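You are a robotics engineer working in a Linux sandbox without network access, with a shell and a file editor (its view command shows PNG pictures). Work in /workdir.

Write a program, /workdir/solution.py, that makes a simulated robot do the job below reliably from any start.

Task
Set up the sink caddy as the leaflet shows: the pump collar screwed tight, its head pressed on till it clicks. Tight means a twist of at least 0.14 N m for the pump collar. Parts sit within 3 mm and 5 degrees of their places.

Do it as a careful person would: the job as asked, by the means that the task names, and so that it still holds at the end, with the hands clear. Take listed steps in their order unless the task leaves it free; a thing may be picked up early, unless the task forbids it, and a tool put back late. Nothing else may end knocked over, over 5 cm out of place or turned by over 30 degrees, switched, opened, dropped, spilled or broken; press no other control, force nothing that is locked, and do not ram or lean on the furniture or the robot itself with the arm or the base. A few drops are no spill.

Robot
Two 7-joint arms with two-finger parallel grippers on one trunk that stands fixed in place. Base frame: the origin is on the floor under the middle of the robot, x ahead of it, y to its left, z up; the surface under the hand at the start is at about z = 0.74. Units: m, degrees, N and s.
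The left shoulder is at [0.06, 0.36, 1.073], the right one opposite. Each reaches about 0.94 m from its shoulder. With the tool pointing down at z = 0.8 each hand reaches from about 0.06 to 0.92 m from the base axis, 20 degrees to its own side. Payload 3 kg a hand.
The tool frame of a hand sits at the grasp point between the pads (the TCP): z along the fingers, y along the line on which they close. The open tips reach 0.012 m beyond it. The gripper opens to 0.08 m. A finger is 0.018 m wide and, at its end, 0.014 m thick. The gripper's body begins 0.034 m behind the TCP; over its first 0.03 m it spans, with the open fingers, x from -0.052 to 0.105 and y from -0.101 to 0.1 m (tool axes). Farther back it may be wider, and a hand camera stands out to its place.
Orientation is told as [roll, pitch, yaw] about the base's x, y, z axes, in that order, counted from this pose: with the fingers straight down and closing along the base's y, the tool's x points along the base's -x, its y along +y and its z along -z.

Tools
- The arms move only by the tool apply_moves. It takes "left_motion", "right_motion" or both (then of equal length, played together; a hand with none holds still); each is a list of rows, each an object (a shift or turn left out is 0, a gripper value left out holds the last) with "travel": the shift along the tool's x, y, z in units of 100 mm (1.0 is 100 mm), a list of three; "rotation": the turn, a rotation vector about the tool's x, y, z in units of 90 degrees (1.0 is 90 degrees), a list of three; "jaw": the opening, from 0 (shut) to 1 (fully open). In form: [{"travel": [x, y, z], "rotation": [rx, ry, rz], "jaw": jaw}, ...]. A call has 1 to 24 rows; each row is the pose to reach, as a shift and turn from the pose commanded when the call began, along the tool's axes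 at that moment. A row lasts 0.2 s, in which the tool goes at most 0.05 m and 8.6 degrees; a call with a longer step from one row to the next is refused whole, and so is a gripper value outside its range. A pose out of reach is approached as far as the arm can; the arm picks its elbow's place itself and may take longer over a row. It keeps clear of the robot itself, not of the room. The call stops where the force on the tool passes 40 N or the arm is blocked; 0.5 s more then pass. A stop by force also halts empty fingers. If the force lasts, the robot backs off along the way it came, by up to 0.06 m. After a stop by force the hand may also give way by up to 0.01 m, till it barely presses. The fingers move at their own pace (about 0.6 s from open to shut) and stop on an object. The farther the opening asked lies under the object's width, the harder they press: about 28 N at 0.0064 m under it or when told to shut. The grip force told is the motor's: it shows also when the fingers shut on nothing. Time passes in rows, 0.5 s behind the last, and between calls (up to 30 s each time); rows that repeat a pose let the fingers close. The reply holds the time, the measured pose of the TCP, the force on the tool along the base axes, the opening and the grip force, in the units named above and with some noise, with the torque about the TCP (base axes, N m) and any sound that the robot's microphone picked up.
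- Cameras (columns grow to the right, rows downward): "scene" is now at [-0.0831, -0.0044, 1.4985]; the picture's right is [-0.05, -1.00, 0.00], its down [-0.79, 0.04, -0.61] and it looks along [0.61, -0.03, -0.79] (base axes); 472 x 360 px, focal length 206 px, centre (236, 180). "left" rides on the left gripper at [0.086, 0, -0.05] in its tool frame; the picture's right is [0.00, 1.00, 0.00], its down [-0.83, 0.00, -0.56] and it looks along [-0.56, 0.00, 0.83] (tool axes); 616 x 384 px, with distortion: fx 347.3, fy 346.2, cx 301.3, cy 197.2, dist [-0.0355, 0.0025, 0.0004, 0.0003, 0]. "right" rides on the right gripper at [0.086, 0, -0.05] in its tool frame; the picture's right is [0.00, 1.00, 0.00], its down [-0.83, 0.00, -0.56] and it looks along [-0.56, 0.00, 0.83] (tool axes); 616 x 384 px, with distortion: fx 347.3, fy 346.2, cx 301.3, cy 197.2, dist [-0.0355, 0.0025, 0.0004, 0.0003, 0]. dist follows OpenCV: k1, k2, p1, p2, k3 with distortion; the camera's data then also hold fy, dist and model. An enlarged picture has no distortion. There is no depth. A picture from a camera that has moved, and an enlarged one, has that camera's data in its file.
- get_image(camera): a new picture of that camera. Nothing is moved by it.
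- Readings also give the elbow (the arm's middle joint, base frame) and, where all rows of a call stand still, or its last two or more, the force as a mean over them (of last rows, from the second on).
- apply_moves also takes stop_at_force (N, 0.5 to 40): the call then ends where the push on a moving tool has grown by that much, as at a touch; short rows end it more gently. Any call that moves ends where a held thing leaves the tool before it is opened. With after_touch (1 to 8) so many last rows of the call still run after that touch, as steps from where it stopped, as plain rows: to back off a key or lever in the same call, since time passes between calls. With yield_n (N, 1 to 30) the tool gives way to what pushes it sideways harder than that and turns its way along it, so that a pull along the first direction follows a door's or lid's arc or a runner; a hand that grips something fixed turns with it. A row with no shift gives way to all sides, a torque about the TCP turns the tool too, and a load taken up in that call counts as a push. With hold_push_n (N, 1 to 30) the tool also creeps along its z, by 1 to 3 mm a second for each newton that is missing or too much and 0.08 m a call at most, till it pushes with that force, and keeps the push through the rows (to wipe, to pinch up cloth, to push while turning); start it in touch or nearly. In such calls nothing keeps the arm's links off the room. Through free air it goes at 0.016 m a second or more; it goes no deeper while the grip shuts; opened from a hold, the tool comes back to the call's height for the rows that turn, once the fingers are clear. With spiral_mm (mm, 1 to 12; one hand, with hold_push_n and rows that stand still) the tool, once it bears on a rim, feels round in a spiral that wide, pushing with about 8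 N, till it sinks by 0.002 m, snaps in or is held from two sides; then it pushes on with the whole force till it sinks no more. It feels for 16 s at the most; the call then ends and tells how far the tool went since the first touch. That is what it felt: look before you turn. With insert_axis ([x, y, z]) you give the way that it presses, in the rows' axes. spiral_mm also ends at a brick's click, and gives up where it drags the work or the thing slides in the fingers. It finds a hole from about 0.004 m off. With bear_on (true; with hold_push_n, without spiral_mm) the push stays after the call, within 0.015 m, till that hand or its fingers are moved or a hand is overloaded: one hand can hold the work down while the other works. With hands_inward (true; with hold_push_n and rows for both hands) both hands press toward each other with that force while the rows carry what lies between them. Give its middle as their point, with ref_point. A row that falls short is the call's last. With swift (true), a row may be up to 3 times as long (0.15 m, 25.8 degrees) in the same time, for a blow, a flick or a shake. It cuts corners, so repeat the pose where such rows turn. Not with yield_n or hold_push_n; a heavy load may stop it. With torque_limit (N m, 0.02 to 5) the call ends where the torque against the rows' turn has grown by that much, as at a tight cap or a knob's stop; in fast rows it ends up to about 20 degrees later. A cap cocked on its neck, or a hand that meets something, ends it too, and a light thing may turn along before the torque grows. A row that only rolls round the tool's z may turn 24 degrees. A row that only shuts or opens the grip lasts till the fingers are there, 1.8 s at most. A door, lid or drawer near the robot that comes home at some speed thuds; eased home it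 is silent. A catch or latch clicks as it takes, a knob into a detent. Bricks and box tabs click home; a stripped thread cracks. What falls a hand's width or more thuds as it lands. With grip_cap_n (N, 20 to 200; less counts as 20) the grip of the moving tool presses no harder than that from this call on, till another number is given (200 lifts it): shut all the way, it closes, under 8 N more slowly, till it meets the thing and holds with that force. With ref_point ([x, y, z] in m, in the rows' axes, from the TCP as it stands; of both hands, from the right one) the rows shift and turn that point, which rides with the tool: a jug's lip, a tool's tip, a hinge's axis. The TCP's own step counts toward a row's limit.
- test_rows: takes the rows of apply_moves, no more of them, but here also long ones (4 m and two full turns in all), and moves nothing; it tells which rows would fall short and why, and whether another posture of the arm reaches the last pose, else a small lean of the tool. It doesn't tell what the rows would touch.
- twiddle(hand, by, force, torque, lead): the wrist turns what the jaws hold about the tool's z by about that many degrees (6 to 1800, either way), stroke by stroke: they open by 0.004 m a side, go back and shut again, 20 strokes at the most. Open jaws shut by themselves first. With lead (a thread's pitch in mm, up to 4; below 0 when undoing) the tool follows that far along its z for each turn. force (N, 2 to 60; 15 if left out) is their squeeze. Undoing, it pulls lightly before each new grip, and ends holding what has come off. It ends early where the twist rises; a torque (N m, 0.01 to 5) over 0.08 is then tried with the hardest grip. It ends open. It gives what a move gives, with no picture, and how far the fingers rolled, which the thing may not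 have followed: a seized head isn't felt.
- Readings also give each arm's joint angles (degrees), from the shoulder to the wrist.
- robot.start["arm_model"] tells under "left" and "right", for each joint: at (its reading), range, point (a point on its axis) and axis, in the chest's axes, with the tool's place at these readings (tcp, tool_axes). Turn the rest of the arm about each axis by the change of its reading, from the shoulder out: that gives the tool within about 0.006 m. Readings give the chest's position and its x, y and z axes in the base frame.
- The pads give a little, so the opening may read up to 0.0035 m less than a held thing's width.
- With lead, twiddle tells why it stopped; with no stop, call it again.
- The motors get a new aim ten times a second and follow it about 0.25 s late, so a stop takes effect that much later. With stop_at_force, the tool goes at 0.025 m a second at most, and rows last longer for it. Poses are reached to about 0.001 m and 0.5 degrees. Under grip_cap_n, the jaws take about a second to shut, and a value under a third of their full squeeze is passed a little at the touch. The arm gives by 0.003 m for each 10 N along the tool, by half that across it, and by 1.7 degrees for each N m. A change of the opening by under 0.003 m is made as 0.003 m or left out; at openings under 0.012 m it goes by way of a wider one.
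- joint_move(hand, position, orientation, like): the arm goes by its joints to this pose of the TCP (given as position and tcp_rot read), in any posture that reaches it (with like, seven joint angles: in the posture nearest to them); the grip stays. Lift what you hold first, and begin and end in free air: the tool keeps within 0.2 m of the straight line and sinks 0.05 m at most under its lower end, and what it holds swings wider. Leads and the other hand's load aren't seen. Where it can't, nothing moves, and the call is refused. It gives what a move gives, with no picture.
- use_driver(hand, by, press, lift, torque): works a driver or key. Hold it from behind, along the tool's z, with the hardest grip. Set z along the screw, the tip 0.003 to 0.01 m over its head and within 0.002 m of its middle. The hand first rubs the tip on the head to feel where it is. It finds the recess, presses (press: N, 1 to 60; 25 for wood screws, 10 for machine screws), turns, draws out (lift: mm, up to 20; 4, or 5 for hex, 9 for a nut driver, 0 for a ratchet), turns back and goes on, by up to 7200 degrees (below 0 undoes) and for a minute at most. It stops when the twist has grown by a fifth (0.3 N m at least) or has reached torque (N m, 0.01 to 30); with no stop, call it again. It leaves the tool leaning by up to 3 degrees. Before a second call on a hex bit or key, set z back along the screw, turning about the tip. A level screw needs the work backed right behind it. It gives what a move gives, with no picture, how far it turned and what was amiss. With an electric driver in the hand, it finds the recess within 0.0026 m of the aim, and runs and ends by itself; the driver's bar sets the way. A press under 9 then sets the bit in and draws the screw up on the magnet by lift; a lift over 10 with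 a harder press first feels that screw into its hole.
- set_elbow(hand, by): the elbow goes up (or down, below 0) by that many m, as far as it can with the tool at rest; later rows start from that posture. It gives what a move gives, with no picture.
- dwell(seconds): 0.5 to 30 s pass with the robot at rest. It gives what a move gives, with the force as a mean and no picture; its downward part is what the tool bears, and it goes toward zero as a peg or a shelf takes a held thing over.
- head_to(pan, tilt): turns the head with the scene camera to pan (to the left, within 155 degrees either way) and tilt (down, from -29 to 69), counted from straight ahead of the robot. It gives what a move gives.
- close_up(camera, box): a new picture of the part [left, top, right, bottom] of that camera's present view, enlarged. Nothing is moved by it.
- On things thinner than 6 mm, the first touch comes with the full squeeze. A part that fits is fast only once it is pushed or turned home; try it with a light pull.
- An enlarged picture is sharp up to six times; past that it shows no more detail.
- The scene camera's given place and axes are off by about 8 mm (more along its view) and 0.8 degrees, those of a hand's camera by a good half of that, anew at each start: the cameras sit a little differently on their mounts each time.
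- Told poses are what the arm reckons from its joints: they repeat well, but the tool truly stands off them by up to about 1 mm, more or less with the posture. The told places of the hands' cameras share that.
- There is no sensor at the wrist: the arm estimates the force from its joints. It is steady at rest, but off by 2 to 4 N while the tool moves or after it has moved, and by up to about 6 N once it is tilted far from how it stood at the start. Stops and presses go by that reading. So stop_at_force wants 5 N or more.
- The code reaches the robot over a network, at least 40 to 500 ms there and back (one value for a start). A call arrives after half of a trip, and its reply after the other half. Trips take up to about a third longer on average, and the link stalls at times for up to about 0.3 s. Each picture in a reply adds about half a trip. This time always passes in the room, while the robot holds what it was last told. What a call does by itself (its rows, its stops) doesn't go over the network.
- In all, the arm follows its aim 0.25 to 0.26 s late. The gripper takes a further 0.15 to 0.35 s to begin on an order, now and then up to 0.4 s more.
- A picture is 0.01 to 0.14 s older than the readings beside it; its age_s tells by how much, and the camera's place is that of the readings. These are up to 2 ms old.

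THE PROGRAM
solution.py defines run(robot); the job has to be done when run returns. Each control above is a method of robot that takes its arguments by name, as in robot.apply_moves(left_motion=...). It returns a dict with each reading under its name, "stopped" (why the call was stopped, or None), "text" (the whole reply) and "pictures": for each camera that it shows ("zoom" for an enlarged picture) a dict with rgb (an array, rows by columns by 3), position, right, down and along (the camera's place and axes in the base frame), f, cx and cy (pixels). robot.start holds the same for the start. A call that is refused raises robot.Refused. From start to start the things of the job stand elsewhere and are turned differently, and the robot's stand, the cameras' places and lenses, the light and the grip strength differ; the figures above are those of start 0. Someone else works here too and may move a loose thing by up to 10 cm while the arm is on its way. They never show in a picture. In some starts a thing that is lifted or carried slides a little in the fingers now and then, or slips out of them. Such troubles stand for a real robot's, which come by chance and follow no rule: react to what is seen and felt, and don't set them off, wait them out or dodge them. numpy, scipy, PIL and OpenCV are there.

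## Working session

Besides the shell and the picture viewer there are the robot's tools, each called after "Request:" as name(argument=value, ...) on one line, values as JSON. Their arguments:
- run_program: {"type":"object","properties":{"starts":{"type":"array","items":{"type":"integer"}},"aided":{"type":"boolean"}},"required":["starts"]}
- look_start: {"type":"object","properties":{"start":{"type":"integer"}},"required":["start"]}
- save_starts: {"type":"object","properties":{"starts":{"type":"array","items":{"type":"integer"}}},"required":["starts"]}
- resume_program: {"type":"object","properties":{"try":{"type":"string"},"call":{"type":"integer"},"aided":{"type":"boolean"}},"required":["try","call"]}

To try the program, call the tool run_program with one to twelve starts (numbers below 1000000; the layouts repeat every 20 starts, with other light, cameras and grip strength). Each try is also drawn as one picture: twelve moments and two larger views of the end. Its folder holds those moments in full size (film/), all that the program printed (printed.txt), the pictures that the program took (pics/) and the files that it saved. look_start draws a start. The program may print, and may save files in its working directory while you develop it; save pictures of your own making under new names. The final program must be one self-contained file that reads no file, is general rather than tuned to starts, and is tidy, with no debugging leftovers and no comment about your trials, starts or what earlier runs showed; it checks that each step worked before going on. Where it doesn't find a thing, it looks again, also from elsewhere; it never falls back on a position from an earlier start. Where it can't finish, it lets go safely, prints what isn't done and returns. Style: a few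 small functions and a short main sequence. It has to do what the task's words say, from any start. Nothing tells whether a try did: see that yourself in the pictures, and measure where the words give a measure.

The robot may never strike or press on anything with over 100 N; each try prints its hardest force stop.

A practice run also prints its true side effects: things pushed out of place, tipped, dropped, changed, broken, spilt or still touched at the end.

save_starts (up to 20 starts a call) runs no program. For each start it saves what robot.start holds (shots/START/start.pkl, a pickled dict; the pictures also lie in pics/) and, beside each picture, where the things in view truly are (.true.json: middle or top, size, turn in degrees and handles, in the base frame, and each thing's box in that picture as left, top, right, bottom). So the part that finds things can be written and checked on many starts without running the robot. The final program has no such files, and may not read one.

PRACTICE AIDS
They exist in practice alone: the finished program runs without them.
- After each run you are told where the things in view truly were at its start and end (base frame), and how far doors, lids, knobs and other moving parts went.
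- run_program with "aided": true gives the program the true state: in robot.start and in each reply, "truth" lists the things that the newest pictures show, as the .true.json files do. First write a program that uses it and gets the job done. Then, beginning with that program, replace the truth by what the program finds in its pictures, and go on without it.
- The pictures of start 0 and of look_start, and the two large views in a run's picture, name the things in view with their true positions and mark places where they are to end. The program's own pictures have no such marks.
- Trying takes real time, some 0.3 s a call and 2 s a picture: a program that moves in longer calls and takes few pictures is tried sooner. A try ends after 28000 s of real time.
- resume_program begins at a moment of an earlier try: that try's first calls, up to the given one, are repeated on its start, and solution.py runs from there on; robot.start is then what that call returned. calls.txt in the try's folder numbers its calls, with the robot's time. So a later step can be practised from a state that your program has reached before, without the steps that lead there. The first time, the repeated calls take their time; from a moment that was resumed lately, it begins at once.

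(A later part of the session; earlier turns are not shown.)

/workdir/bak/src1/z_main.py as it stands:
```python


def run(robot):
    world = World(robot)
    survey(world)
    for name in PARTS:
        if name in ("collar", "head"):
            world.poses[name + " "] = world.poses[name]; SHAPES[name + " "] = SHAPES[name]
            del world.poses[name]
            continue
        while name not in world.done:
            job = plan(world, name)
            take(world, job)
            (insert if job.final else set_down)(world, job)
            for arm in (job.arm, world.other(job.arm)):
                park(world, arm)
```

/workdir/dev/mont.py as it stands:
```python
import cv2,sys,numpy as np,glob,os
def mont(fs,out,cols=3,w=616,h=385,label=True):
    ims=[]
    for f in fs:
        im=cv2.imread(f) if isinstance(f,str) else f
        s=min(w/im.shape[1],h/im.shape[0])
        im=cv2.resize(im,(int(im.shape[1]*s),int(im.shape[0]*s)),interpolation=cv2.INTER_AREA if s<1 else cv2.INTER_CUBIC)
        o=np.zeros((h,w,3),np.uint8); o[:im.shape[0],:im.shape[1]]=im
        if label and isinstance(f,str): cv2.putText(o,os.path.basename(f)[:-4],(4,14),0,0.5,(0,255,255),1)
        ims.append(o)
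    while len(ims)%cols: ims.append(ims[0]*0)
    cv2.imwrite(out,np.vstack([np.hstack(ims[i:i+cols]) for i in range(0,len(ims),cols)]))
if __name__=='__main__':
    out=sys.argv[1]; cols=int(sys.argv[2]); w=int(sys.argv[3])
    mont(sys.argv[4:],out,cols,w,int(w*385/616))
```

```bash
cd /workdir && cat src/h_actions.py src/z_main.py dev/hooks.py dev/lib.py
```

```text
# ------------------------------------------------------------------ taking and putting

def go_above(world, arm, joints, tool):
    if not world.follow(arm, arm.solve(tool, joints)[0][0], tool):
        raise Trouble(f"no way for the {arm.side} arm")


def take(world, job):
    """Look at the part from close by, grip it and lift it."""
    arm, name, planned = job.arm, job.name, world.poses[job.name]
    arm.grip(job.width + SPARE)
    go_above(world, arm, job.take_joints, job.take @ pose(-HOVER * Z))
    picture = enlarge(world, arm, shoot(world, arm), points_of(name, planned))
    T, score = fit(SHAPES[name], planned, [picture], world.solids(name), 0.003, (0.003, 0.003, 0.0005, 2, 2, 4), free=())
    if score < 0.25:
        raise Trouble(f"the {name} is not where it was")
    world.poses[name], tool = T, T @ inv(planned) @ job.take
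    shift = way_out(world, name, T)
    stopped = arm.move(tool @ pose(-0.025 * Z), 0.08) or arm.move(tool, stop_at_force=8)
    if stopped:
        arm.move(tool @ pose(-HOVER * Z))
        raise Trouble(f"the hand met something on its way to the {name}")
    arm.grip(job.width - 0.008 if name == "scourer" else 0)
    arm.load = name, inv(arm.pose) @ world.poses.pop(name)
    if arm.move(pose(shift) @ arm.pose, 0.08):
        raise Trouble(f"the {name} did not come along")


def weigh_up(world, arm, watcher, goal):
    """Measure, in the same pictures, how the part sits in the hand and where the things stand that are to take it."""
    name, held = arm.load
    pictures = []
    for camera in filter(None, (arm, watcher)):
        wide = shoot(world, camera)
        wide.drift.spread = np.array(FIXED) if camera is arm else 1.5 * wide.drift.spread
        pictures += dict.fromkeys([wide, enlarge(world, camera, wide, points_of(name, np.array([arm.pose @ held, goal])))])
    hosts = list(dict.fromkeys(["caddy", PARTS[name][0]])) if watcher else []
    guesses = [Guess(SHAPES[host], world.poses[host], pictures, (0.0015, 0.0015, 0.001) + (0.1 if host == "caddy" else 1,) * 2 + (0.5,))
               for host in hosts]
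    part = Guess(SHAPES[name], arm.pose @ held, pictures, (0.004, 0.0005, 0.004, 2, 8, 2), arm.pose)
    adjust(guesses + [part], world.solids(*hosts), 0.004)
    for host, guess in zip(hosts, guesses):
        move_with(world, host, guess.T)
    arm.load = name, inv(arm.pose) @ part.T


def move_with(world, name, T):
    """Note a thing's new pose, and take along what has been put in or on it."""
    change = T @ inv(world.poses[name])
    world.poses[name] = T
    for part in world.done:
        if PARTS[part][0] == name:
            move_with(world, part, change @ world.poses[part])


def tool_for(arm, goal):
    """The tool pose that brings what the hand holds to the goal with the least turning."""
    name, held = arm.load
    if PARTS[name][3] is ROUND:
        return frame(goal[:3, 3], goal[:3, 2], (arm.pose @ held)[:3, 1]) @ inv(held)
    tools = every(goal, PARTS[name][3], inv(held))
    return tools[gap(arm.pose, tools)[1].argmin()]


def lower(arm, tool, force=6):
    """Go down to the tool pose and a little past it, till something bears; tells how far above it the hand stopped."""
    height = arm.pose[2, 3] - tool[2, 3]
    for drop, speed in ((min(height - 0.006, 0.007), 0.008), (height - 0.013, 0.02), (min(height, 0.006) + 0.004, 0.008)):
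        if drop > 0 and arm.move(pose(-drop * Z) @ arm.pose, speed, stop_at_force=force):
            break
    return arm.pose[2, 3] - tool[2, 3]


def let_go(world, arm, width):
    name, held = arm.load
    world.poses[name], arm.load = arm.pose @ held, None
    arm.grip(width + SPARE)
    arm.move(arm.pose @ pose(-HOVER * Z), 0.08)


def set_down(world, job):
    arm = job.arm
    go_above(world, arm, job.put_joints, pose(job.rise + 0.01 * Z) @ job.put)
    weigh_up(world, arm, None, job.goal)
    tool = tool_for(arm, job.goal)
    arm.move(pose(0.008 * Z) @ tool, 0.05)
    lower(arm, tool)
    let_go(world, arm, job.width)


def line_up(world, arm, watcher, height):
    """Bring the part to this height over its place, measuring and correcting till it is right."""
    name = arm.load[0]
    for _ in range(5):
        weigh_up(world, arm, watcher, place_of(world, name))
        tool = tool_for(arm, place_of(world, name))
        step = inv(arm.pose) @ pose(height * Z) @ tool
        misses = (carry(step, points_of(name, arm.load[1])) - points_of(name, arm.load[1])) @ arm.pose[:3, :3].T
        note("miss", np.round(1000 * misses.mean(0), 2), 1000 * norm(misses[:, :2], axis=1).max())
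        if norm(misses * (1, 1, 0.25), axis=1).max() < 0.0005:
            break
        arm.move(arm.pose @ step, 0.04)
    return tool


def insert(world, job):
    arm, name, other = job.arm, job.name, world.other(job.arm)
    go_above(world, arm, job.put_joints, pose(job.rise + 0.01 * Z) @ job.put)
    foot = SHAPES[name].skin()[:, :3]
    foot = foot[foot[:, 2] < SHAPES[name].low[2] + 0.015][:50]
    watch(world, other, np.r_[carry(pose(job.rise - 0.012 * Z) @ job.goal, foot), points_of(name, arm.pose @ arm.load[1], 25)],
          world.solids(), [eye_of(arm)], 25)
    tool = line_up(world, arm, other, job.rise[2] - 0.011)
    short = lower(arm, tool)
    note("short", name, short)
    if short > 0.006 and name not in ("collar", "head"):
        arm.move(pose(0.004 * Z) @ arm.pose, 0.02)
        tool = line_up(world, arm, other, job.rise[2] - 0.012)
        note("short", name, lower(arm, tool))
    if name == "head":
        arm.rows([{}] * 12, hold_push_n=28, insert_axis=list(-arm.pose[2, :3]))
    enlarge(world, other, shoot(world, other), points_of(name, arm.pose @ arm.load[1]))
    let_go(world, arm, job.width)
    check(world, name)
    world.done.append(name)


def check(world, name):
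    pictures = []
    for camera in world.arms:
        wide = shoot(world, camera)
        pictures += dict.fromkeys([wide, enlarge(world, camera, wide, points_of(name, world.poses[name]))])
    part, caddy = adjust([Guess(SHAPES[name], world.poses[name], pictures, (0.003,) * 3 + (4,) * 3),
                          Guess(SHAPES["caddy"], world.poses["caddy"], pictures)], world.solids(name, "caddy"), 0.004)
    world.poses[name] = part.T
    note("rel", name, np.round(1000 * (inv(caddy.T) @ part.T)[:3, 3], 1), np.round(turn_of(inv(caddy.T) @ part.T), 1))


def screw(world):
    """Turn the collar down on the bottle from above."""
    T = world.poses["collar"]
    tools = every(frame(carry(T, 0.011 * Z)[0], -Z, Y), turned(Z, np.arange(0, 360, 30)))
    arm = min(world.arms, key=lambda arm: world.postures(arm, tools)[1].min())
    arm.grip(0.033 + SPARE)
    tool = tools[world.go(arm, tools @ pose(-HOVER * Z), margin=0.015)]
    picture = enlarge(world, arm, shoot(world, arm), points_of("collar", T))
    seen, score = fit(SHAPES["collar"], T, [picture], world.solids("collar"), 0.003, (0.002, 0.002, 0.0005, 1, 1, 1), free=())
    tool[:3, 3] = carry(seen, 0.011 * Z)[0]
    arm.move(tool, stop_at_force=8)
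    for k in range(3):
        reply = world.link.call("twiddle", hand=arm.side, by=720, force=20, torque=0.2, lead=3)
        note(reply["text"])
        shoot(world, arm)
        if reply["stopped"]:
            break
    arm.grip(0.033 + SPARE)
    arm.move(arm.pose @ pose(-HOVER * Z), 0.08)
    other = world.other(arm)
    watch(world, other, points_of("collar", T), world.solids("collar"), [eye_of(arm)], 25)
    check(world, "collar")
    park(world, other)
    park(world, arm)


def run(robot):
    world = World(robot)
    survey(world)
    for name in PARTS:
        while name not in world.done:
            job = plan(world, name)
            take(world, job)
            (insert if job.final else set_down)(world, job)
            for arm in (world.other(job.arm), job.arm):
                park(world, arm)
        if name == "collar":
            screw(world)


# ---- dev hooks
import pickle as _pk, time as _tm, traceback as _tb, os as _os
_log = open("log.txt", "w"); _W = [None]; _n = [0]; _pics = []; _calls = [0]
def note(*a):
    t = _W[0].link.now.get("t", 0) if _W[0] else 0
    print("%6.1f #%d" % (t, _calls[0]), *[np.round(x, 4).tolist() if isinstance(x, (np.ndarray, float, np.floating)) else x for x in a], file=_log, flush=True)
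_World_init = World.__init__
def _wi(self, robot):
    _World_init(self, robot); _W[0] = self
World.__init__ = _wi
_call = Link.call
def _c(self, name, **a):
    _calls[0] += 1
    try: r = _call(self, name, **a)
    except Trouble as e: note("REFUSED", e); raise
    if name not in ("get_image", "close_up", "dwell"):
        side = a.get("hand") or ("left" if "left_motion" in a else "right")
        opts = {k: v for k, v in a.items() if k not in ("left_motion", "right_motion", "position", "orientation", "like", "hand", "insert_axis")}
        extra = {k: v for k, v in r.items() if not k.startswith(("left", "right", "chest", "head", "stop")) and k not in ("text", "pictures", "t", "truth", "stopped")}
        rows = a.get(side + "_motion", [])
        note("   ", name[:5], side[0], len(rows), "jaw" if rows and "jaw" in rows[-1] else "", opts or "", "p", np.array(r[side + "_position"]), "F", np.round(r[side + "_force"], 1), "w", r[side + "_gripper_width"], r[side + "_finger_force"], (r["stopped"] or "").split(":", 1)[-1].split(";")[0][:60], extra or "")
    return r
Link.call = _c
_move = Arm.move
def _mv(self, goal, *a, **k):
    r = _move(self, goal, *a, **k)
    if not r: note("         off", np.round(1000 * (self.pose[:3, 3] - goal[:3, 3]), 1), np.round(turn_of(self.pose @ inv(goal)), 1))
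    return r
Arm.move = _mv
_Pinit = Picture.__init__
def _pi(self, data, tool, mount, drift, *a):
    _Pinit(self, data, tool, mount, drift, *a); self.rgb = data["rgb"]; self.no = len(_pics)
    w = _W[0]
    if (tool == np.eye(4)).all(): self.no = -1; return
    _pics.append(dict({k: v for k, v in data.items() if k != "rgb"}, rgb=cv2.imencode(".jpg", data["rgb"], [1, 95])[1], cam=[x.side for x in w.arms if x.mount is mount][0], call=_calls[0],
                      tools=[(x.pose, x.width, x.load) for x in w.arms], poses=dict(w.poses), done=list(w.done), drift=id(drift)))
Picture.__init__ = _pi
_adjust = adjust
def adjust(guesses, others=(), *a, **k):
    T0 = [g.T for g in guesses]; _adjust(guesses, others, *a, **k); ims = {}
    for g, T in zip(guesses, T0):
        name = ([n for n in SHAPES if SHAPES[n] is g.shape] + ["tips"])[0]; m = pose(g.shape.middle); T1 = g.T
        note("  fit", name, [p.no for p in g.pictures] if len(g.pictures) < 5 else len(g.pictures), "%.2f" % g.score, "d", np.round(1000 * ((T1 @ m)[:3, 3] - (T @ m)[:3, 3]), 1), np.round(turn_of(T1 @ inv(T)), 1), "at", (T1 @ m)[:3, 3], "lean %.1f" % lean(T1))
        if len(g.pictures) < 5 and name != "tips":
            for P in g.pictures:
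                im = ims.setdefault(P.no, [P.rgb[:, :, ::-1].copy(), ""]); im[1] += " %s %.2f" % (name, g.score); pts = carry(T1, g.shape.outline(carry(inv(T1), P.camera[:3, 3])[0])[0])
                pts = pts[~P.hidden(pts, list(others) + [(h.shape, h.T) for h in guesses if h is not g])] if len(pts) else pts
                for u in P.pixels(pts): cv2.circle(im[0], tuple(int(round(x * 8)) for x in u), 6, (0, 255, 0) if g is guesses[-1] else (255, 255, 0), -1, cv2.LINE_AA, 3)
    for no, (im, txt) in ims.items():
        cv2.putText(im, txt, (4, 376), 0, 0.55, (0, 255, 255), 1); cv2.imwrite("o%03d.jpg" % no, im)
    return guesses
_survey = survey
def survey(world):
    r = _survey(world); note("survey", [np.round(a.mount.offset * [1000, 1000, 1000, 1, 1, 1], 2).tolist() for a in world.arms], world.wall, world.front); return r
_find = find
def find(world, name, *a, **k):
    T, s = _find(world, name, *a, **k); note("  find", name, "%.2f" % s, carry(T, SHAPES[name].middle)[0], "lean %.0f" % lean(T)); return T, s
_plan = plan
def plan(world, name, *a, **k):
    t = _tm.process_time(); p = _plan(world, name, *a, **k)
    note("PLAN", p.name, p.arm.side, "cost %.1f w %.0f tilt %.0f/%.0f" % (p.cost, p.width * 1000, 180 - lean(p.take), 180 - lean(p.put)), "final" if p.final else p.goal[:2, 3], "%.0fs" % (_tm.process_time() - t)); return p
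_Tinit = Trouble.__init__
def _ti(self, *a): Exception.__init__(self, *a); note("TROUBLE", *a)
Trouble.__init__ = _ti
_run = run
def run(robot):
    try: _run(robot)
    except Exception: _log.write(_tb.format_exc()); print(_tb.format_exc().splitlines()[-1])
    w = _W[0]; note("END", w.done, "cpu %.0f" % _tm.process_time())
    _pk.dump(dict(pics=_pics, mounts={a.side: (a.mount.offset, a.mount.table_colour, a.mount.base) for a in w.arms}, poses=w.poses, wall=w.wall, front=w.front, done=w.done), open("data.pkl", "wb"))
import sys,glob,os,pickle,time
for _f in sorted(glob.glob('/workdir/src/[a-y]_*.py')): exec(compile(open(_f).read(),_f,'exec'))
from util import loaddata, save, truth
from mont import mont
np.set_printoptions(precision=4,suppress=True,linewidth=160)
def rundir(i): return sorted(glob.glob(f'/workdir/runs/009_start{i}')+glob.glob(f'/workdir/runs/010_start{i}'))[0]
CAMERA = frame((0.0863, 0, -0.051), (-0.5616, 0, 0.8274), (-0.8274, 0, -0.5616))
def dataset(d):
    d=rundir(d) if isinstance(d,int) else d; D=loaddata(d if d.startswith('/') else '/workdir/runs/'+d); arms={k:Mount(MOUNT,CAMERA) for k in('left','right')}; out=[]
    for p in D['pics']:
        if p['cam']=='scene': continue
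        tool=p['tool'] if 'tool' in p else out[-1].tool
        sc=[(FINGER,tool@pose(Y*0.04)),(FINGER,tool@turned(Z,180)@pose(Y*0.04))]
        P=Picture(p,tool,arms[p['cam']],out[-1].drift if out and p['tag']!='wide' else Slack(DRIFT),sc); P.tag=p['tag']; P.cam=p['cam']; P.rgb=p['rgb']; out.append(P)
    return out,D['truth'],arms
def tpose(t,z=None):
    c=list(t['centre']); c[2]=t['foot_top_z'][0] if z is None else z
    return pose(c,(0,0,t['yaw']))
def draw(P,items,scale=1,others=()):
    im=cv2.resize(P.rgb,None,fx=scale,fy=scale,interpolation=cv2.INTER_CUBIC)
    for shape,T in items:
        pts,_=shape.outline(carry(inv(T),P.camera[:3,3])[0]); pts=carry(T,pts)
        pts=pts[~P.hidden(pts,others)]
        for u in (P.pixels(pts)+0.5)*scale-0.5: cv2.circle(im,tuple(int(round(x*8)) for x in u),6,(0,255,0),-1,cv2.LINE_AA,3)
    return im[:,:,::-1]
def plane(P,T,x0,x1,y0,y1,res,grid=10):
    """picture resampled on the xy plane of T, mm units, y up"""
    xs,ys=np.meshgrid(np.arange(x0,x1,res),np.arange(y1,y0,-res))
    im=sample(P.rgb,P.pixels(carry(T,np.stack([xs,ys,0*xs],-1).reshape(-1,3)/1000).reshape(xs.shape+(3,)))).copy()
    o=im.copy()
    for x in np.arange(np.ceil(x0/grid)*grid,x1,grid):
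        u=int(round((x-x0)/res)); cv2.line(o,(u,0),(u,9999),(0,255,255),1); cv2.putText(im,'%g'%x,(u+1,10),0,0.35,(0,255,0),1); cv2.putText(o,'%g'%x,(u+1,10),0,0.35,(0,255,0),1)
    for y in np.arange(np.ceil(y0/grid)*grid,y1,grid):
        v=int(round((y1-y)/res)); cv2.line(o,(0,v),(9999,v),(0,255,255),1); cv2.putText(im,'%g'%y,(1,v-1),0,0.35,(0,255,0),1); cv2.putText(o,'%g'%y,(1,v-1),0,0.35,(0,255,0),1)
    return cv2.addWeighted(im,0.7,o,0.3,0)[:,:,::-1]
LONG=dict(caddy='sink caddy',rail='cloth rail',grid='drip grid',scourer='pink scourer',cup='brush cup',brush='palm brush',bottle='amber bottle',collar='pump collar',head='pump head',board='caddy parts board',leaflet='caddy leaflet')
def calibrated(d):
    Ps,tr,arms=dataset(d); S=[P for P in Ps if P.tag=='sink caddy']
    T,s=fit(SHAPES['caddy'],tpose(tr['sink caddy']),S,reach=0.012,give=LEVEL,free=list(arms.values())+[P.drift for P in S])
    return Ps,tr,T
def pics(Ps,n): return [P for P in Ps if P.tag==LONG[n]]
def facing(P,c,axis):
    """plane through c that holds axis (as x) and faces the camera"""
    v=P.camera[:3,3]-c; axis=unit(np.array(axis,float)); n=unit(v-axis*(v@axis)); return frame(c,n,np.cross(n,axis))
def cached(i):
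    f=f'/workdir/dev/cache/cal{i}.pkl'
    Ps,tr,arms=dataset(i)
    if not os.path.exists(f):
        Ps,tr,T=calibrated(i); os.makedirs('/workdir/dev/cache',exist_ok=True)
        pickle.dump(([P.mount.offset for P in Ps],T),open(f,'wb')); Ps,tr,arms=dataset(i)
    off,T=pickle.load(open(f,'rb'))
    for P,o in zip(Ps,off): P.mount.add(o-P.mount.offset)
    return Ps,tr,T
def set_table(Ps):
    for P in Ps[:2]: note_table_colour(P)
def old_set_table(Ps):
    for P in Ps:
        if P.tag=='wide' and not hasattr(P.mount,'table_colour'):
            P.mount.table_colour=np.zeros(3,np.float32)
            g=np.stack(np.meshgrid(np.arange(0.42,0.8,0.01),np.arange(-0.6,0.5,0.01),[0.74]),-1).reshape(-1,3); g=g[~P.hidden(g)]
            c=sample(P.colours(1),P.pixels(g)[None])[0]
            w=np.abs(c[:,:2]-(0.19,0.36)).max(1)<0.12; c=c[w]; c=c[c[:,2]>np.median(c[:,2])-0.1]
            P.mount.table_colour=np.median(c,0)-np.float32((0,0,0.04))
SYM=dict(bottle=turned(Z,np.arange(0,360,90.)),grid=turned(Z,np.array([0,180.])),rail=turned(Z,np.array([0,180.])),scourer=np.array([np.eye(4),pose((0,0,0.09),(180,0,0))]))
def err(n,A,B):
    m=pose(SHAPES[n].middle)
    if n in('cup','brush','collar'): return gap(A@m,B@m)[0]*1000,np.degrees(np.arccos(np.clip(A[:3,2]@B[:3,2],-1,1)))
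    d,a=gap(A@SYM.get(n,np.eye(4)[None])@m,B@m); return d[a.argmin()]*1000,a.min()
def plan_view(w,extra=(),f='m.png',res=0.001,ret=False):
    im=np.full((int(0.8/res),int(1.1/res),3),255,np.uint8); items=[(n,carry(T,SHAPES[n].surface(0.003))) for n,T in w.poses.items() if n not in('mast','unknown')]
    pts=np.vstack([p for n,p in items]); pts=pts[pts[:,2].argsort()]
    col=cv2.applyColorMap(np.clip((pts[:,2]-0.74)/0.16*255,0,255).astype(np.uint8),cv2.COLORMAP_JET)[:,0]
    for p,c in zip(pts,col): cv2.circle(im,(int((0.65-p[1])/res),int((1.0-p[0])/res)),2,c.tolist(),-1)
    for P in extra:
        for p in P: cv2.circle(im,(int((0.65-p[1])/res),int((1.0-p[0])/res)),1,(0,0,0),-1)
    cv2.line(im,(int((0.65-w.wall)/res),0),(int((0.65-w.wall)/res),9999),(0,0,0))
    if ret: return im
    cv2.imwrite(f,im)
def rundata(d):
    """pictures of an online run with the poses believed at the time"""
    D=pickle.load(open(f'/workdir/runs/{d}/data.pkl','rb')); M={k:Mount(MOUNT,D['mounts'][k][2]) for k in('left','right')}; out=[]; dr={}
    for k in M: M[k].add(D['mounts'][k][0]); M[k].table_colour=D['mounts'][k][1]
    for i,p in enumerate(D['pics']):
        p=dict(p,rgb=cv2.imdecode(p['rgb'],1)); me=p['cam']=='right'; sc=[]
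        for k,(T,w,load) in enumerate(p['tools']):
            sc+=[(FINGER,F) for F in every(T,OBLONG,pose(Y*w/2))]+[(PALM,T)]*(k!=me)
        zoom='dist' not in p
        P=Picture(p,p['tools'][me][0],M[p['cam']],out[-1].drift if zoom else Slack(DRIFT),sc); P.no=i; P.zoom=zoom; P.rgb=p['rgb']; P.cam=p['cam']; P.tool,P.width,P.load=p['tools'][me]; P.poses=p['poses']; P.tools=p['tools']; P.done=p['done']; P.data=p
        out.append(P)
    return out,D,M
```

```bash
cd /workdir && ls runs | tr '\n' ' '; for d in runs/011_start*; do echo $d; grep -n "PLAN rail" $d/log.txt; done; awk '/PLAN rail/{f=1} f' runs/011_start6/log.txt | cut -c1-220 | head -70
```

```text
002_start1 003_start0 004_start0 005_start0 006_start0 006_start14 006_start9 007_start10 008_start0 008_start10 008_start13 009_start1 009_start11 009_start12 009_start14 009_start2 009_start3 009_start4 009_start5 009_start6 009_start7 009_start8 009_start9 010_start0 010_start10 010_start13 010_start15 010_start16 010_start17 010_start18 010_start19 011_start0 011_start12 011_start2 011_start6 012_start0 012_start12 012_start2 012_start3 012_start6 012_start8 runs/011_start0
runs/011_start12
210: 467.6 #224 PLAN rail left cost 0.9 w 8 tilt 15/15 final 1s
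runs/011_start2
runs/011_start6
```

```bash
cd /workdir && ls shots/0 shots/0/pics; python3 -c "
import json,glob
d=json.load(open(glob.glob('shots/0/pics/*scene*.true.json')[0]))
for t in (d if isinstance(d,list) else d.get('things',d)): print(t)
" | cut -c1-420
```

```text
shots/0:
pics
start.pkl

shots/0/pics:
000_left.json
000_left.png
000_left.true.json
000_right.json
000_right.png
000_right.true.json
000_scene.json
000_scene.png
000_scene.true.json
{'name': 'sink caddy', 'centre': [0.568, -0.198, 0.757], 'size': [0.25, 0.13, 0.034], 'yaw': -83.0, 'tilt': 0, 'foot_top_z': [0.74, 0.774], 'box': [241, 150, 298, 180]}
{'name': 'cloth rail', 'centre': [0.605, 0.23, 0.822], 'size': [0.008, 0.19, 0.14], 'yaw': 0.0, 'tilt': 0, 'foot_top_z': [0.752, 0.892], 'box': [155, 141, 200, 161]}
{'name': 'drip grid', 'centre': [0.387, 0.215, 0.761], 'size': [0.038, 0.088, 0.042], 'yaw': -160.0, 'tilt': 0, 'foot_top_z': [0.74, 0.782], 'box': [167, 190, 191, 208]}
{'name': 'pink scourer', 'centre': [0.505, 0.245, 0.797], 'size': [0.03, 0.068, 0.09], 'yaw': -90.0, 'tilt': 0, 'foot_top_z': [0.752, 0.842], 'box': [167, 160, 180, 184]}
{'name': 'brush cup', 'centre': [0.418, 0.068, 0.759], 'size': [0.054, 0.054, 0.038], 'yaw': 46.0, 'tilt': 0, 'foot_top_z': [0.74, 0.778], 'box': [207, 184, 220, 199]}
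{'name': 'palm brush', 'centre': [0.654, 0.26, 0.778], 'size': [0.043, 0.043, 0.076], 'yaw': -122.0, 'tilt': 0, 'foot_top_z': [0.74, 0.816], 'box': [171, 145, 182, 160]}
{'name': 'amber bottle', 'centre': [0.515, 0.048, 0.801], 'size': [0.053, 0.053, 0.099], 'yaw': 81.0, 'tilt': 0, 'foot_top_z': [0.752, 0.851], 'box': [211, 159, 224, 180]}
{'name': 'pump collar', 'centre': [0.705, 0.049, 0.756], 'size': [0.033, 0.033, 0.111], 'yaw': 158.0, 'tilt': 89, 'foot_top_z': [0.735, 0.776], 'box': [208, 144, 228, 151]}
{'name': 'pump head', 'centre': [0.46, -0.072, 0.752], 'size': [0.025, 0.055, 0.022], 'yaw': -1.0, 'tilt': 31, 'foot_top_z': [0.728, 0.775], 'box': [238, 180, 250, 186]}
{'name': 'caddy parts board', 'centre': [0.535, 0.15, 0.789], 'size': [0.4, 0.18, 0.098], 'yaw': -90.0, 'tilt': 0, 'foot_top_z': [0.74, 0.838], 'box': [151, 154, 240, 191]}
{'name': 'caddy leaflet', 'centre': [0.842, -0.09, 0.873], 'size': [0.42, 0.193, 0.265], 'yaw': -83.0, 'tilt': 0, 'foot_top_z': [0.74, 1.005], 'box': [199, 78, 284, 147]}
```

```bash
cd /workdir && awk '/PLAN rail/{f=1} f' runs/011_start12/log.txt | cut -c1-200 | head -70; ls runs/011_start12 | tail -30 | tr '\n' ' '
```

```text
 467.6 #224 PLAN rail left cost 0.9 w 8 tilt 15/15 final 1s
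 469.9 #225     apply l 1 jaw  p [0.2999, 0.3799, 1.1794] F [0.9, 0.2, 0.8] w 0.0204 0.1  {"left joints allow a turn about the tool's z of": [270.0, -190.0], 'stops so far': '1, the hardest at 40 N'}
 473.4 #226     joint l 0   p [0.6551, 0.2512, 0.9564] F [1.3, -0.3, 1.7] w 0.0204 0.1  {'stops so far': '1, the hardest at 40 N'}
 473.4 #227   fit rail [91] 0.66 d [0.7, -0.1, -0.0] [0.1, -0.4, -0.5] at [0.6557, 0.233, 0.8238] lean 0.4
 475.8 #228     apply l 3   p [0.6545, 0.239, 0.9136] F [1.3, -1.5, 2.0] w 0.0204 0.0  {"left joints allow a turn about the tool's z of": [160.0, -230.0], 'stops so far': '1, the hardest at 40 N'}
 478.0 #229     apply l 1  {'stop_at_force': 8} p [0.6548, 0.2329, 0.8887] F [0.4, -0.6, 1.6] w 0.0204 0.0  {"left joints allow a turn about the tool's z of": [160.0, -230.0], 'stops so far': '1, the 
 479.8 #230     apply l 1 jaw  p [0.6549, 0.233, 0.8888] F [0.5, -0.6, 1.7] w 0.0069 43.2  {"left joints allow a turn about the tool's z of": [160.0, -230.0], 'stops so far': '1, the hardest at 40 N'}
 481.8 #231     apply l 5   p [0.6549, 0.2332, 0.9631] F [0.8, -0.6, 0.5] w 0.0069 43.1  {"left joints allow a turn about the tool's z of": [120.0, -220.0], 'stops so far': '1, the hardest at 40 N'}
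 484.8 #232     joint l 0   p [0.6333, -0.2265, 0.9347] F [1.4, -0.6, 1.2] w 0.0069 43.2  {'stops so far': '1, the hardest at 40 N'}
 489.6 #234     joint r 0   p [0.4865, -0.3739, 0.9197] F [-0.7, 0.1, 1.3] w 0.0672 0.2  {'stops so far': '1, the hardest at 40 N'}
 489.6 #236   fit caddy [92, 93] 0.31 d [-0.1, 0.1, -0.0] [0.0, 0.0, 0.1] at [0.5835, -0.2222, 0.757] lean 0.0
 489.6 #236   fit rail [92, 94] 0.55 d [0.1, -0.4, -0.3] [0.1, -0.6, -0.3] at [0.6336, -0.227, 0.8694] lean 0.6
 493.1 #237     apply l 2   p [0.6338, -0.2261, 0.9161] F [0.6, -0.3, 0.8] w 0.0069 42.7  {"left joints allow a turn about the tool's z of": [170.0, -180.0], 'stops so far': '1, the hardest at 40 N'}
 493.1 #240   fit caddy [95, 96] 0.34 d [-0.1, 0.2, -0.0] [0.0, 0.0, 0.0] at [0.5834, -0.2219, 0.757] lean 0.0
 493.1 #240   fit rail [95, 97] 0.55 d [0.0, 0.1, -0.7] [0.1, 0.1, 0.2] at [0.6337, -0.2266, 0.85] lean 0.3
 497.3 #241     apply l 1   p [0.6327, -0.225, 0.9169] F [1.7, 0.4, 1.9] w 0.0069 43.3  {"left joints allow a turn about the tool's z of": [170.0, -180.0], 'stops so far': '1, the hardest at 40 N'}
 499.3 #242     apply l 7  {'stop_at_force': 6} p [0.6328, -0.2256, 0.9103] F [1.3, -0.3, 2.3] w 0.0069 43.0 stopped in row 5 (left hand): the force on the tool changed by as much as was asked; the co
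 499.3 #242 short rail 0.0235
 511.0 #243     apply l 2  {'hold_push_n': 10, 'spiral_mm': 4} p [0.6393, -0.2334, 0.9036] F [1.7, -3.0, 10.0] w 0.0069 43.1  {"left joints allow a turn about the tool's z of": [160.0, -180.0], 'the l
 512.6 #244     apply l 4  {'stop_at_force': 6} p [0.6369, -0.2332, 0.9034] F [1.6, -1.6, 1.5] w 0.0069 42.9 stopped in row 3 (left hand): the force on the tool changed by as much as was asked; the co
 512.6 #244 short rail 0.0166
 515.5 #247     apply l 1 jaw  p [0.637, -0.2331, 0.9035] F [1.7, -1.1, 1.3] w 0.0209 0.2  {"left joints allow a turn about the tool's z of": [160.0, -180.0], 'stops so far': '1, the hardest at 40 N'}
 517.5 #248     apply l 5   p [0.6385, -0.2149, 0.9707] F [1.2, -0.8, 0.6] w 0.0209 0.1  {"left joints allow a turn about the tool's z of": [170.0, -180.0], 'stops so far': '1, the hardest at 40 N'}
 517.5 #251   fit rail [100, 102] 0.44 d [-0.7, 1.2, 0.6] [0.7, 1.5, 0.3] at [0.637, -0.2328, 0.8379] lean 1.1
 517.5 #251 rel rail [5.3694, 53.1456, 27.2001] [-0.8755, 0.6735, 0.8743]
 523.0 #252     joint l 0   p [0.5796, 0.145, 1.2155] F [1.4, -0.6, 0.6] w 0.0209 0.0  {'stops so far': '1, the hardest at 40 N'}
 526.0 #253     joint l 0   p [0.2994, 0.3799, 1.1802] F [1.1, -0.7, 0.2] w 0.0209 0.1  {'stops so far': '1, the hardest at 40 N'}
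 529.7 #254     joint r 0   p [0.2993, -0.5003, 1.1501] F [-0.7, -0.2, -0.9] w 0.0672 0.2  {'stops so far': '1, the hardest at 40 N'}
 529.7 #254 END ['bottle', 'grid', 'scourer', 'cup', 'brush', 'rail'] cpu 84
o068_cup.jpg o069_caddy.jpg o070_cup.jpg o074_cup.jpg o076_cup.jpg o078_brush.jpg o079_brush.jpg o079_caddy.jpg o080_caddy.jpg o081_brush.jpg o082_brush.jpg o082_caddy.jpg o083_caddy.jpg o084_brush.jpg o088_brush.jpg o090_brush.jpg o091_rail.jpg o092_caddy.jpg o092_rail.jpg o093_caddy.jpg o094_rail.jpg o095_caddy.jpg o095_rail.jpg o096_caddy.jpg o097_rail.jpg o100_rail.jpg o102_rail.jpg pics printed.txt solution.py 
```

```bash
cd /workdir/runs/011_start12 && ls pics | tail -16 | tr '\n' ' '; cd /workdir; python3 dev/mont.py /workdir/m.png 2 800 runs/011_start12/o095_rail.jpg runs/011_start12/o097_rail.jpg runs/011_start12/o100_rail.jpg runs/011_start12/o102_rail.jpg; grep -n "spiral" runs/011_start12/log.txt | tail -1 | cut -c1-600
```

```text
275_left.json 275_left.png 276_right.json 276_right.png 277_zoom.json 277_zoom.png 283_right.json 283_right.png 284_zoom.json 284_zoom.png 287_left.json 287_left.png 288_right.json 288_right.png 289_zoom.json 289_zoom.png 228: 511.0 #243     apply l 2  {'hold_push_n': 10, 'spiral_mm': 4} p [0.6393, -0.2334, 0.9036] F [1.7, -3.0, 10.0] w 0.0069 43.1  {"left joints allow a turn about the tool's z of": [160.0, -180.0], 'the left tool went since the first touch': [0.0064, -0.0076, -0.0064], 'stops so far': '1, the hardest at 40 N'}
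```

View /workdir/m.png

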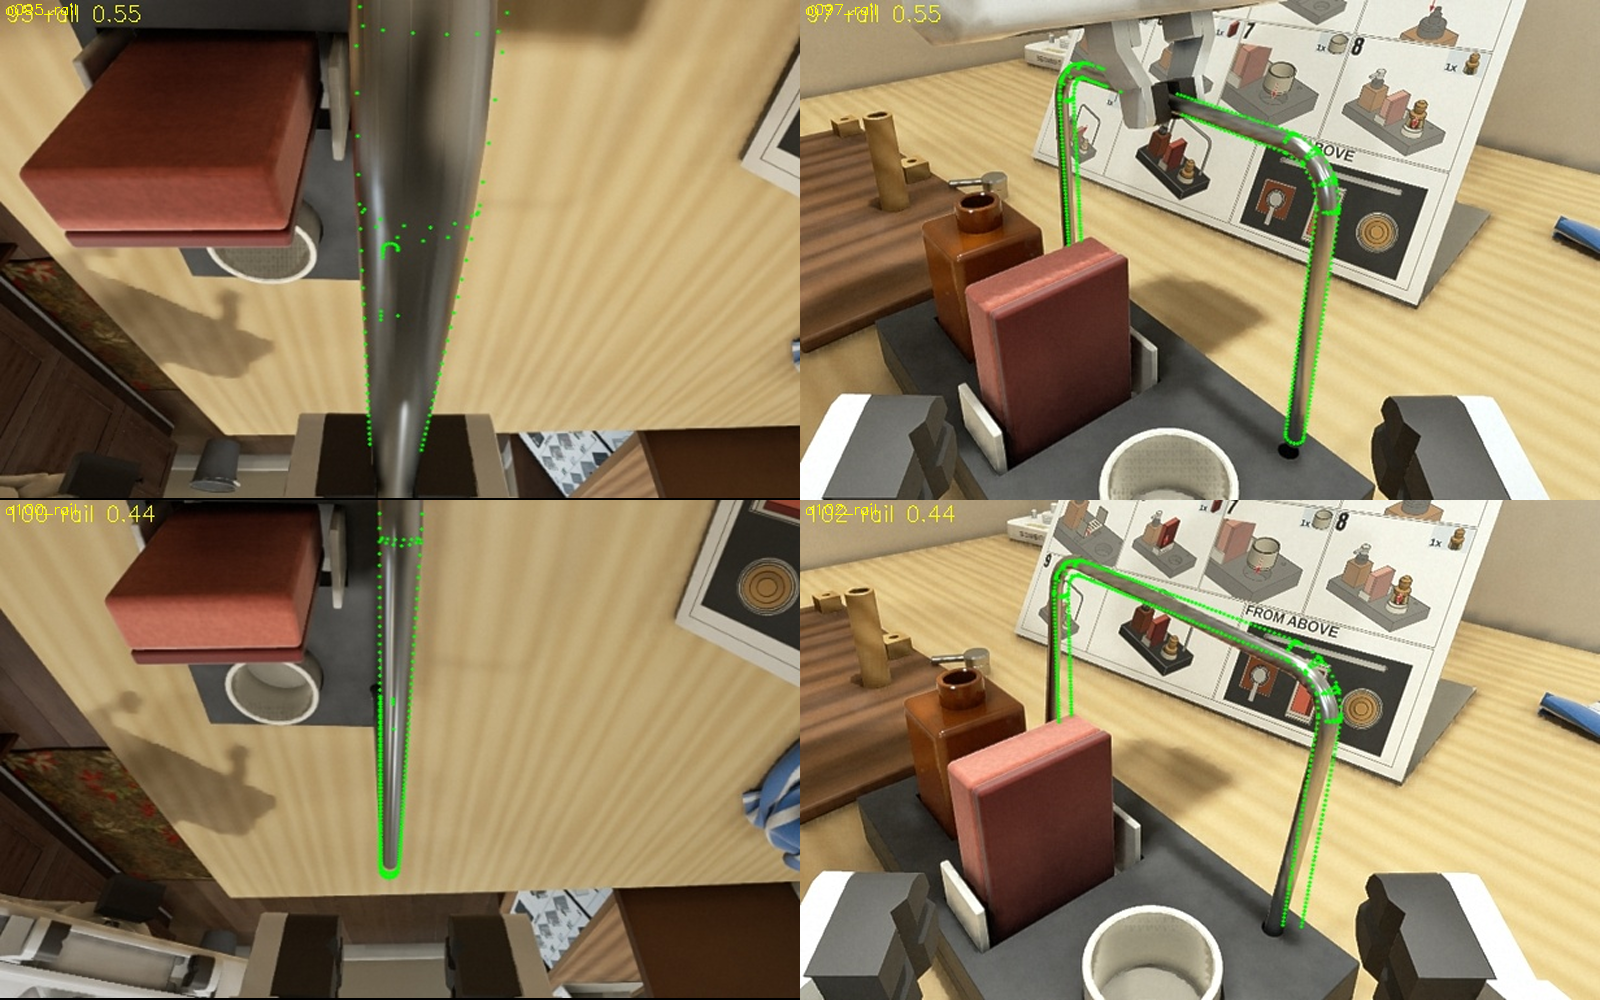

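```bash
cd /workdir && cat > /tmp/a.py <<'E'
import cv2,numpy as np
a=cv2.imread('runs/011_start12/pics/276_right.png'); b=cv2.imread('runs/011_start12/pics/277_zoom.png'); c=cv2.imread('runs/011_start12/pics/288_right.png');d=cv2.imread('runs/011_start12/pics/289_zoom.png')
print(a.shape,b.shape)
cv2.imwrite('m.png',np.vstack([np.hstack([cv2.resize(a[310:374,330:433],(616,384),interpolation=cv2.INTER_CUBIC),b]),np.hstack([cv2.resize(c[290:354,310:413],(616,384),interpolation=cv2.INTER_CUBIC),d])]))
E
python3 /tmp/a.py
```

```text
(384, 616, 3) (385, 616, 3)Traceback (most recent call last):
  File "/tmp/a.py", line 4, in <module>
    cv2.imwrite('m.png',np.vstack([np.hstack([cv2.resize(a[310:374,330:433],(616,384),interpolation=cv2.INTER_CUBIC),b]),np.hstack([cv2.resize(c[290:354,310:413],(616,384),interpolation=cv2.INTER_CUBIC),d])]))
                                   ~~~~~~~~~^^^^^^^^^^^^^^^^^^^^^^^^^^^^^^^^^^^^^^^^^^^^^^^^^^^^^^^^^^^^^^^^^^^^^^^^^^^^
    return _nx.concatenate(arrs, 1, dtype=dtype, casting=casting)
           ~~~~~~~~~~~~~~~^^^^^^^^^^^^^^^^^^^^^^^^^^^^^^^^^^^^^^^
ValueError: all the input array dimensions except for the concatenation axis must match exactly, but along dimension 0, the array at index 0 has size 384 and the array at index 1 has size 385
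```

View /workdir/m.png

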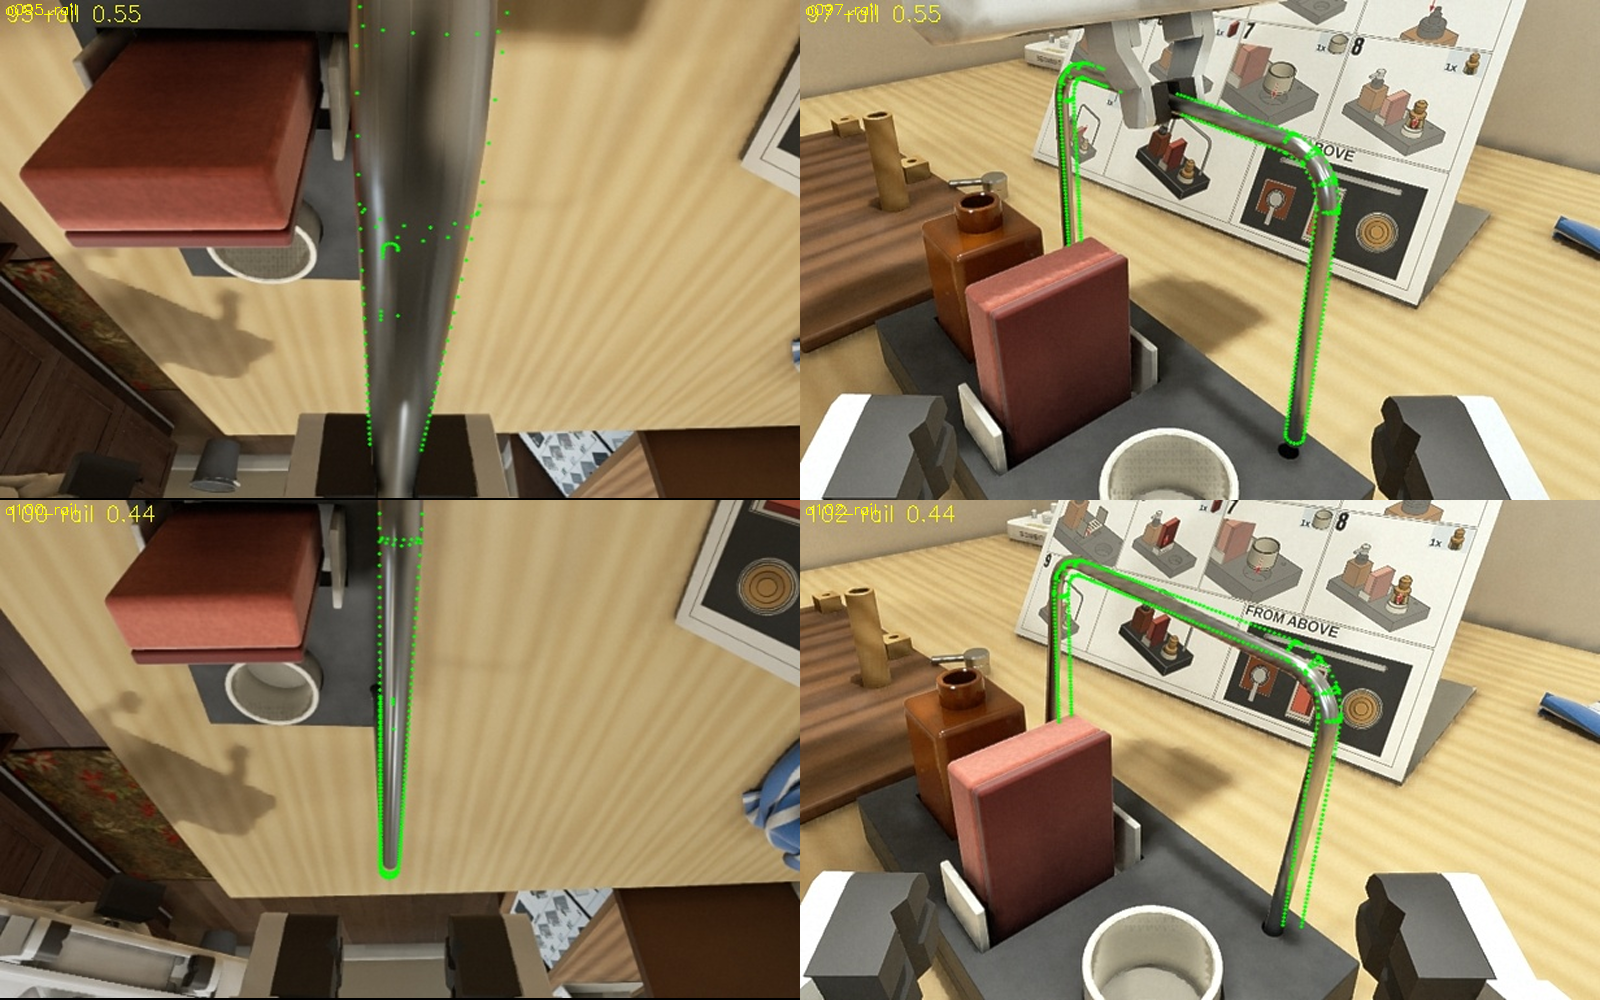

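```bash
cd /workdir && for d in runs/011_start*; do echo $d; grep -E "short|spiral|rel " $d/log.txt | sed -E 's/\{"(left|right) joints[^]]*\], //; s/, .stops so far.*//; s/\{.hold_push_n.*4\}//' | cut -c1-170; done; grep -h "commanded" runs/01[12]_start*/calls.txt | head -2 | cut -c1-400; grep -m2 -h "stopped in row" runs/012_start6/log.txt | cut -c1-300
```

```text
runs/011_start0
 148.4 #63 short bottle -0.0008
 151.5 #71 rel bottle [-80.6449, -10.9219, 14.4005] [-0.2365, -0.2168, -89.5274]
 188.6 #98 short grid -0.0019
 192.0 #106 rel grid [-0.0672, -11.5575, 12.2013] [-0.0141, 0.2934, 179.2342]
 231.0 #131 short scourer 0.0026
 234.2 #139 rel scourer [0.0555, -10.4073, 19.2824] [-0.1473, -0.072, 1.5692]
 274.9 #167 short cup 0.0183
 277.8 #168     apply r 2   p [0.5664, -0.2803, 0.7879] F [1.3, -0.9, -2.2] w 0.0531 27.8 stopped in row 2 (right hand): it sank and bears again, or is held from two side
 279.1 #169 short cup -0.0007
 282.3 #177 rel cup [80.4633, -11.0162, 14.3629] [0.0498, -0.0265, -105.129]
 329.2 #205 short brush -0.0011
 332.8 #213 rel brush [80.7301, -10.7884, 19.1669] [-0.5499, 0.6406, -149.9698]
runs/011_start12
 182.6 #67 short bottle 0.0219
 193.6 #68     apply l 2   p [0.5771, -0.1429, 0.8244] F [0.8, 0.0, 1.4] w 0.05 42.5 stopped in row 2 (left hand): it sank and bears again, or is held from two sides; the
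 195.5 #69 short bottle 0.0012
 200.6 #77 rel bottle [-80.3891, -11.607, 14.1759] [0.0558, -0.0202, 0.2722]
 252.8 #105 short grid 0.019
 259.3 #106     apply l 2   p [0.5281, -0.2186, 0.7865] F [1.8, -0.3, 0.6] w 0.0041 43.0 stopped in row 2 (left hand): it sank and bears again, or is held from two sides;
 260.9 #107 short grid -0.0011
 266.1 #115 rel grid [0.2323, -11.6571, 12.6743] [-1.0537, -0.3843, 179.555]
 320.7 #141 short scourer -0.0011
 326.0 #149 rel scourer [-1.1637, -13.1832, 17.0139] [0.1285, -0.0794, 2.4242]
 381.7 #177 short cup 0.0225
 386.1 #178     apply r 2   p [0.5619, -0.3042, 0.7987] F [0.4, 0.4, -0.6] w 0.0512 40.4 stopped in row 2 (right hand): the force on the tool passed its limit at 40 N (th
 387.7 #179 short cup 0.0047
 392.8 #187 rel cup [80.8415, -11.4593, 16.3638] [-0.0259, 1.0311, 0.7109]
 450.0 #213 short brush -0.0041
 455.0 #221 rel brush [79.8648, -12.9655, 16.8182] [-1.934, -0.9081, -150.2497]
 499.3 #242 short rail 0.0235
 511.0 #243     apply l 2   p [0.6393, -0.2334, 0.9036] F [1.7, -3.0, 10.0] w 0.0069 43.1  'the left tool went since the first touch': [0.0064, -0.0076, -0.0064]
 512.6 #244 short rail 0.0166
 517.5 #251 rel rail [5.3694, 53.1456, 27.2001] [-0.8755, 0.6735, 0.8743]
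runs/011_start2
runs/011_start6
 152.6 #63 short bottle 0.0201
 158.7 #64     apply l 2   p [0.5731, -0.0545, 0.8244] F [1.5, -0.4, 0.6] w 0.0501 42.0 stopped in row 2 (left hand): it sank and bears again, or is held from two sides; 
 160.1 #65 short bottle 0.0003
 163.3 #73 rel bottle [-80.3248, -12.5017, 14.3866] [-0.8931, -0.7457, -90.2644]
 207.3 #102 short grid -0.0018
 210.5 #110 rel grid [0.6528, -12.0127, 13.0272] [0.3917, -0.6816, -179.8605]
 249.9 #136 short scourer 0.0022
 253.3 #144 rel scourer [1.8197, -13.3578, 21.2505] [-0.4451, -0.2159, 0.4593]
```

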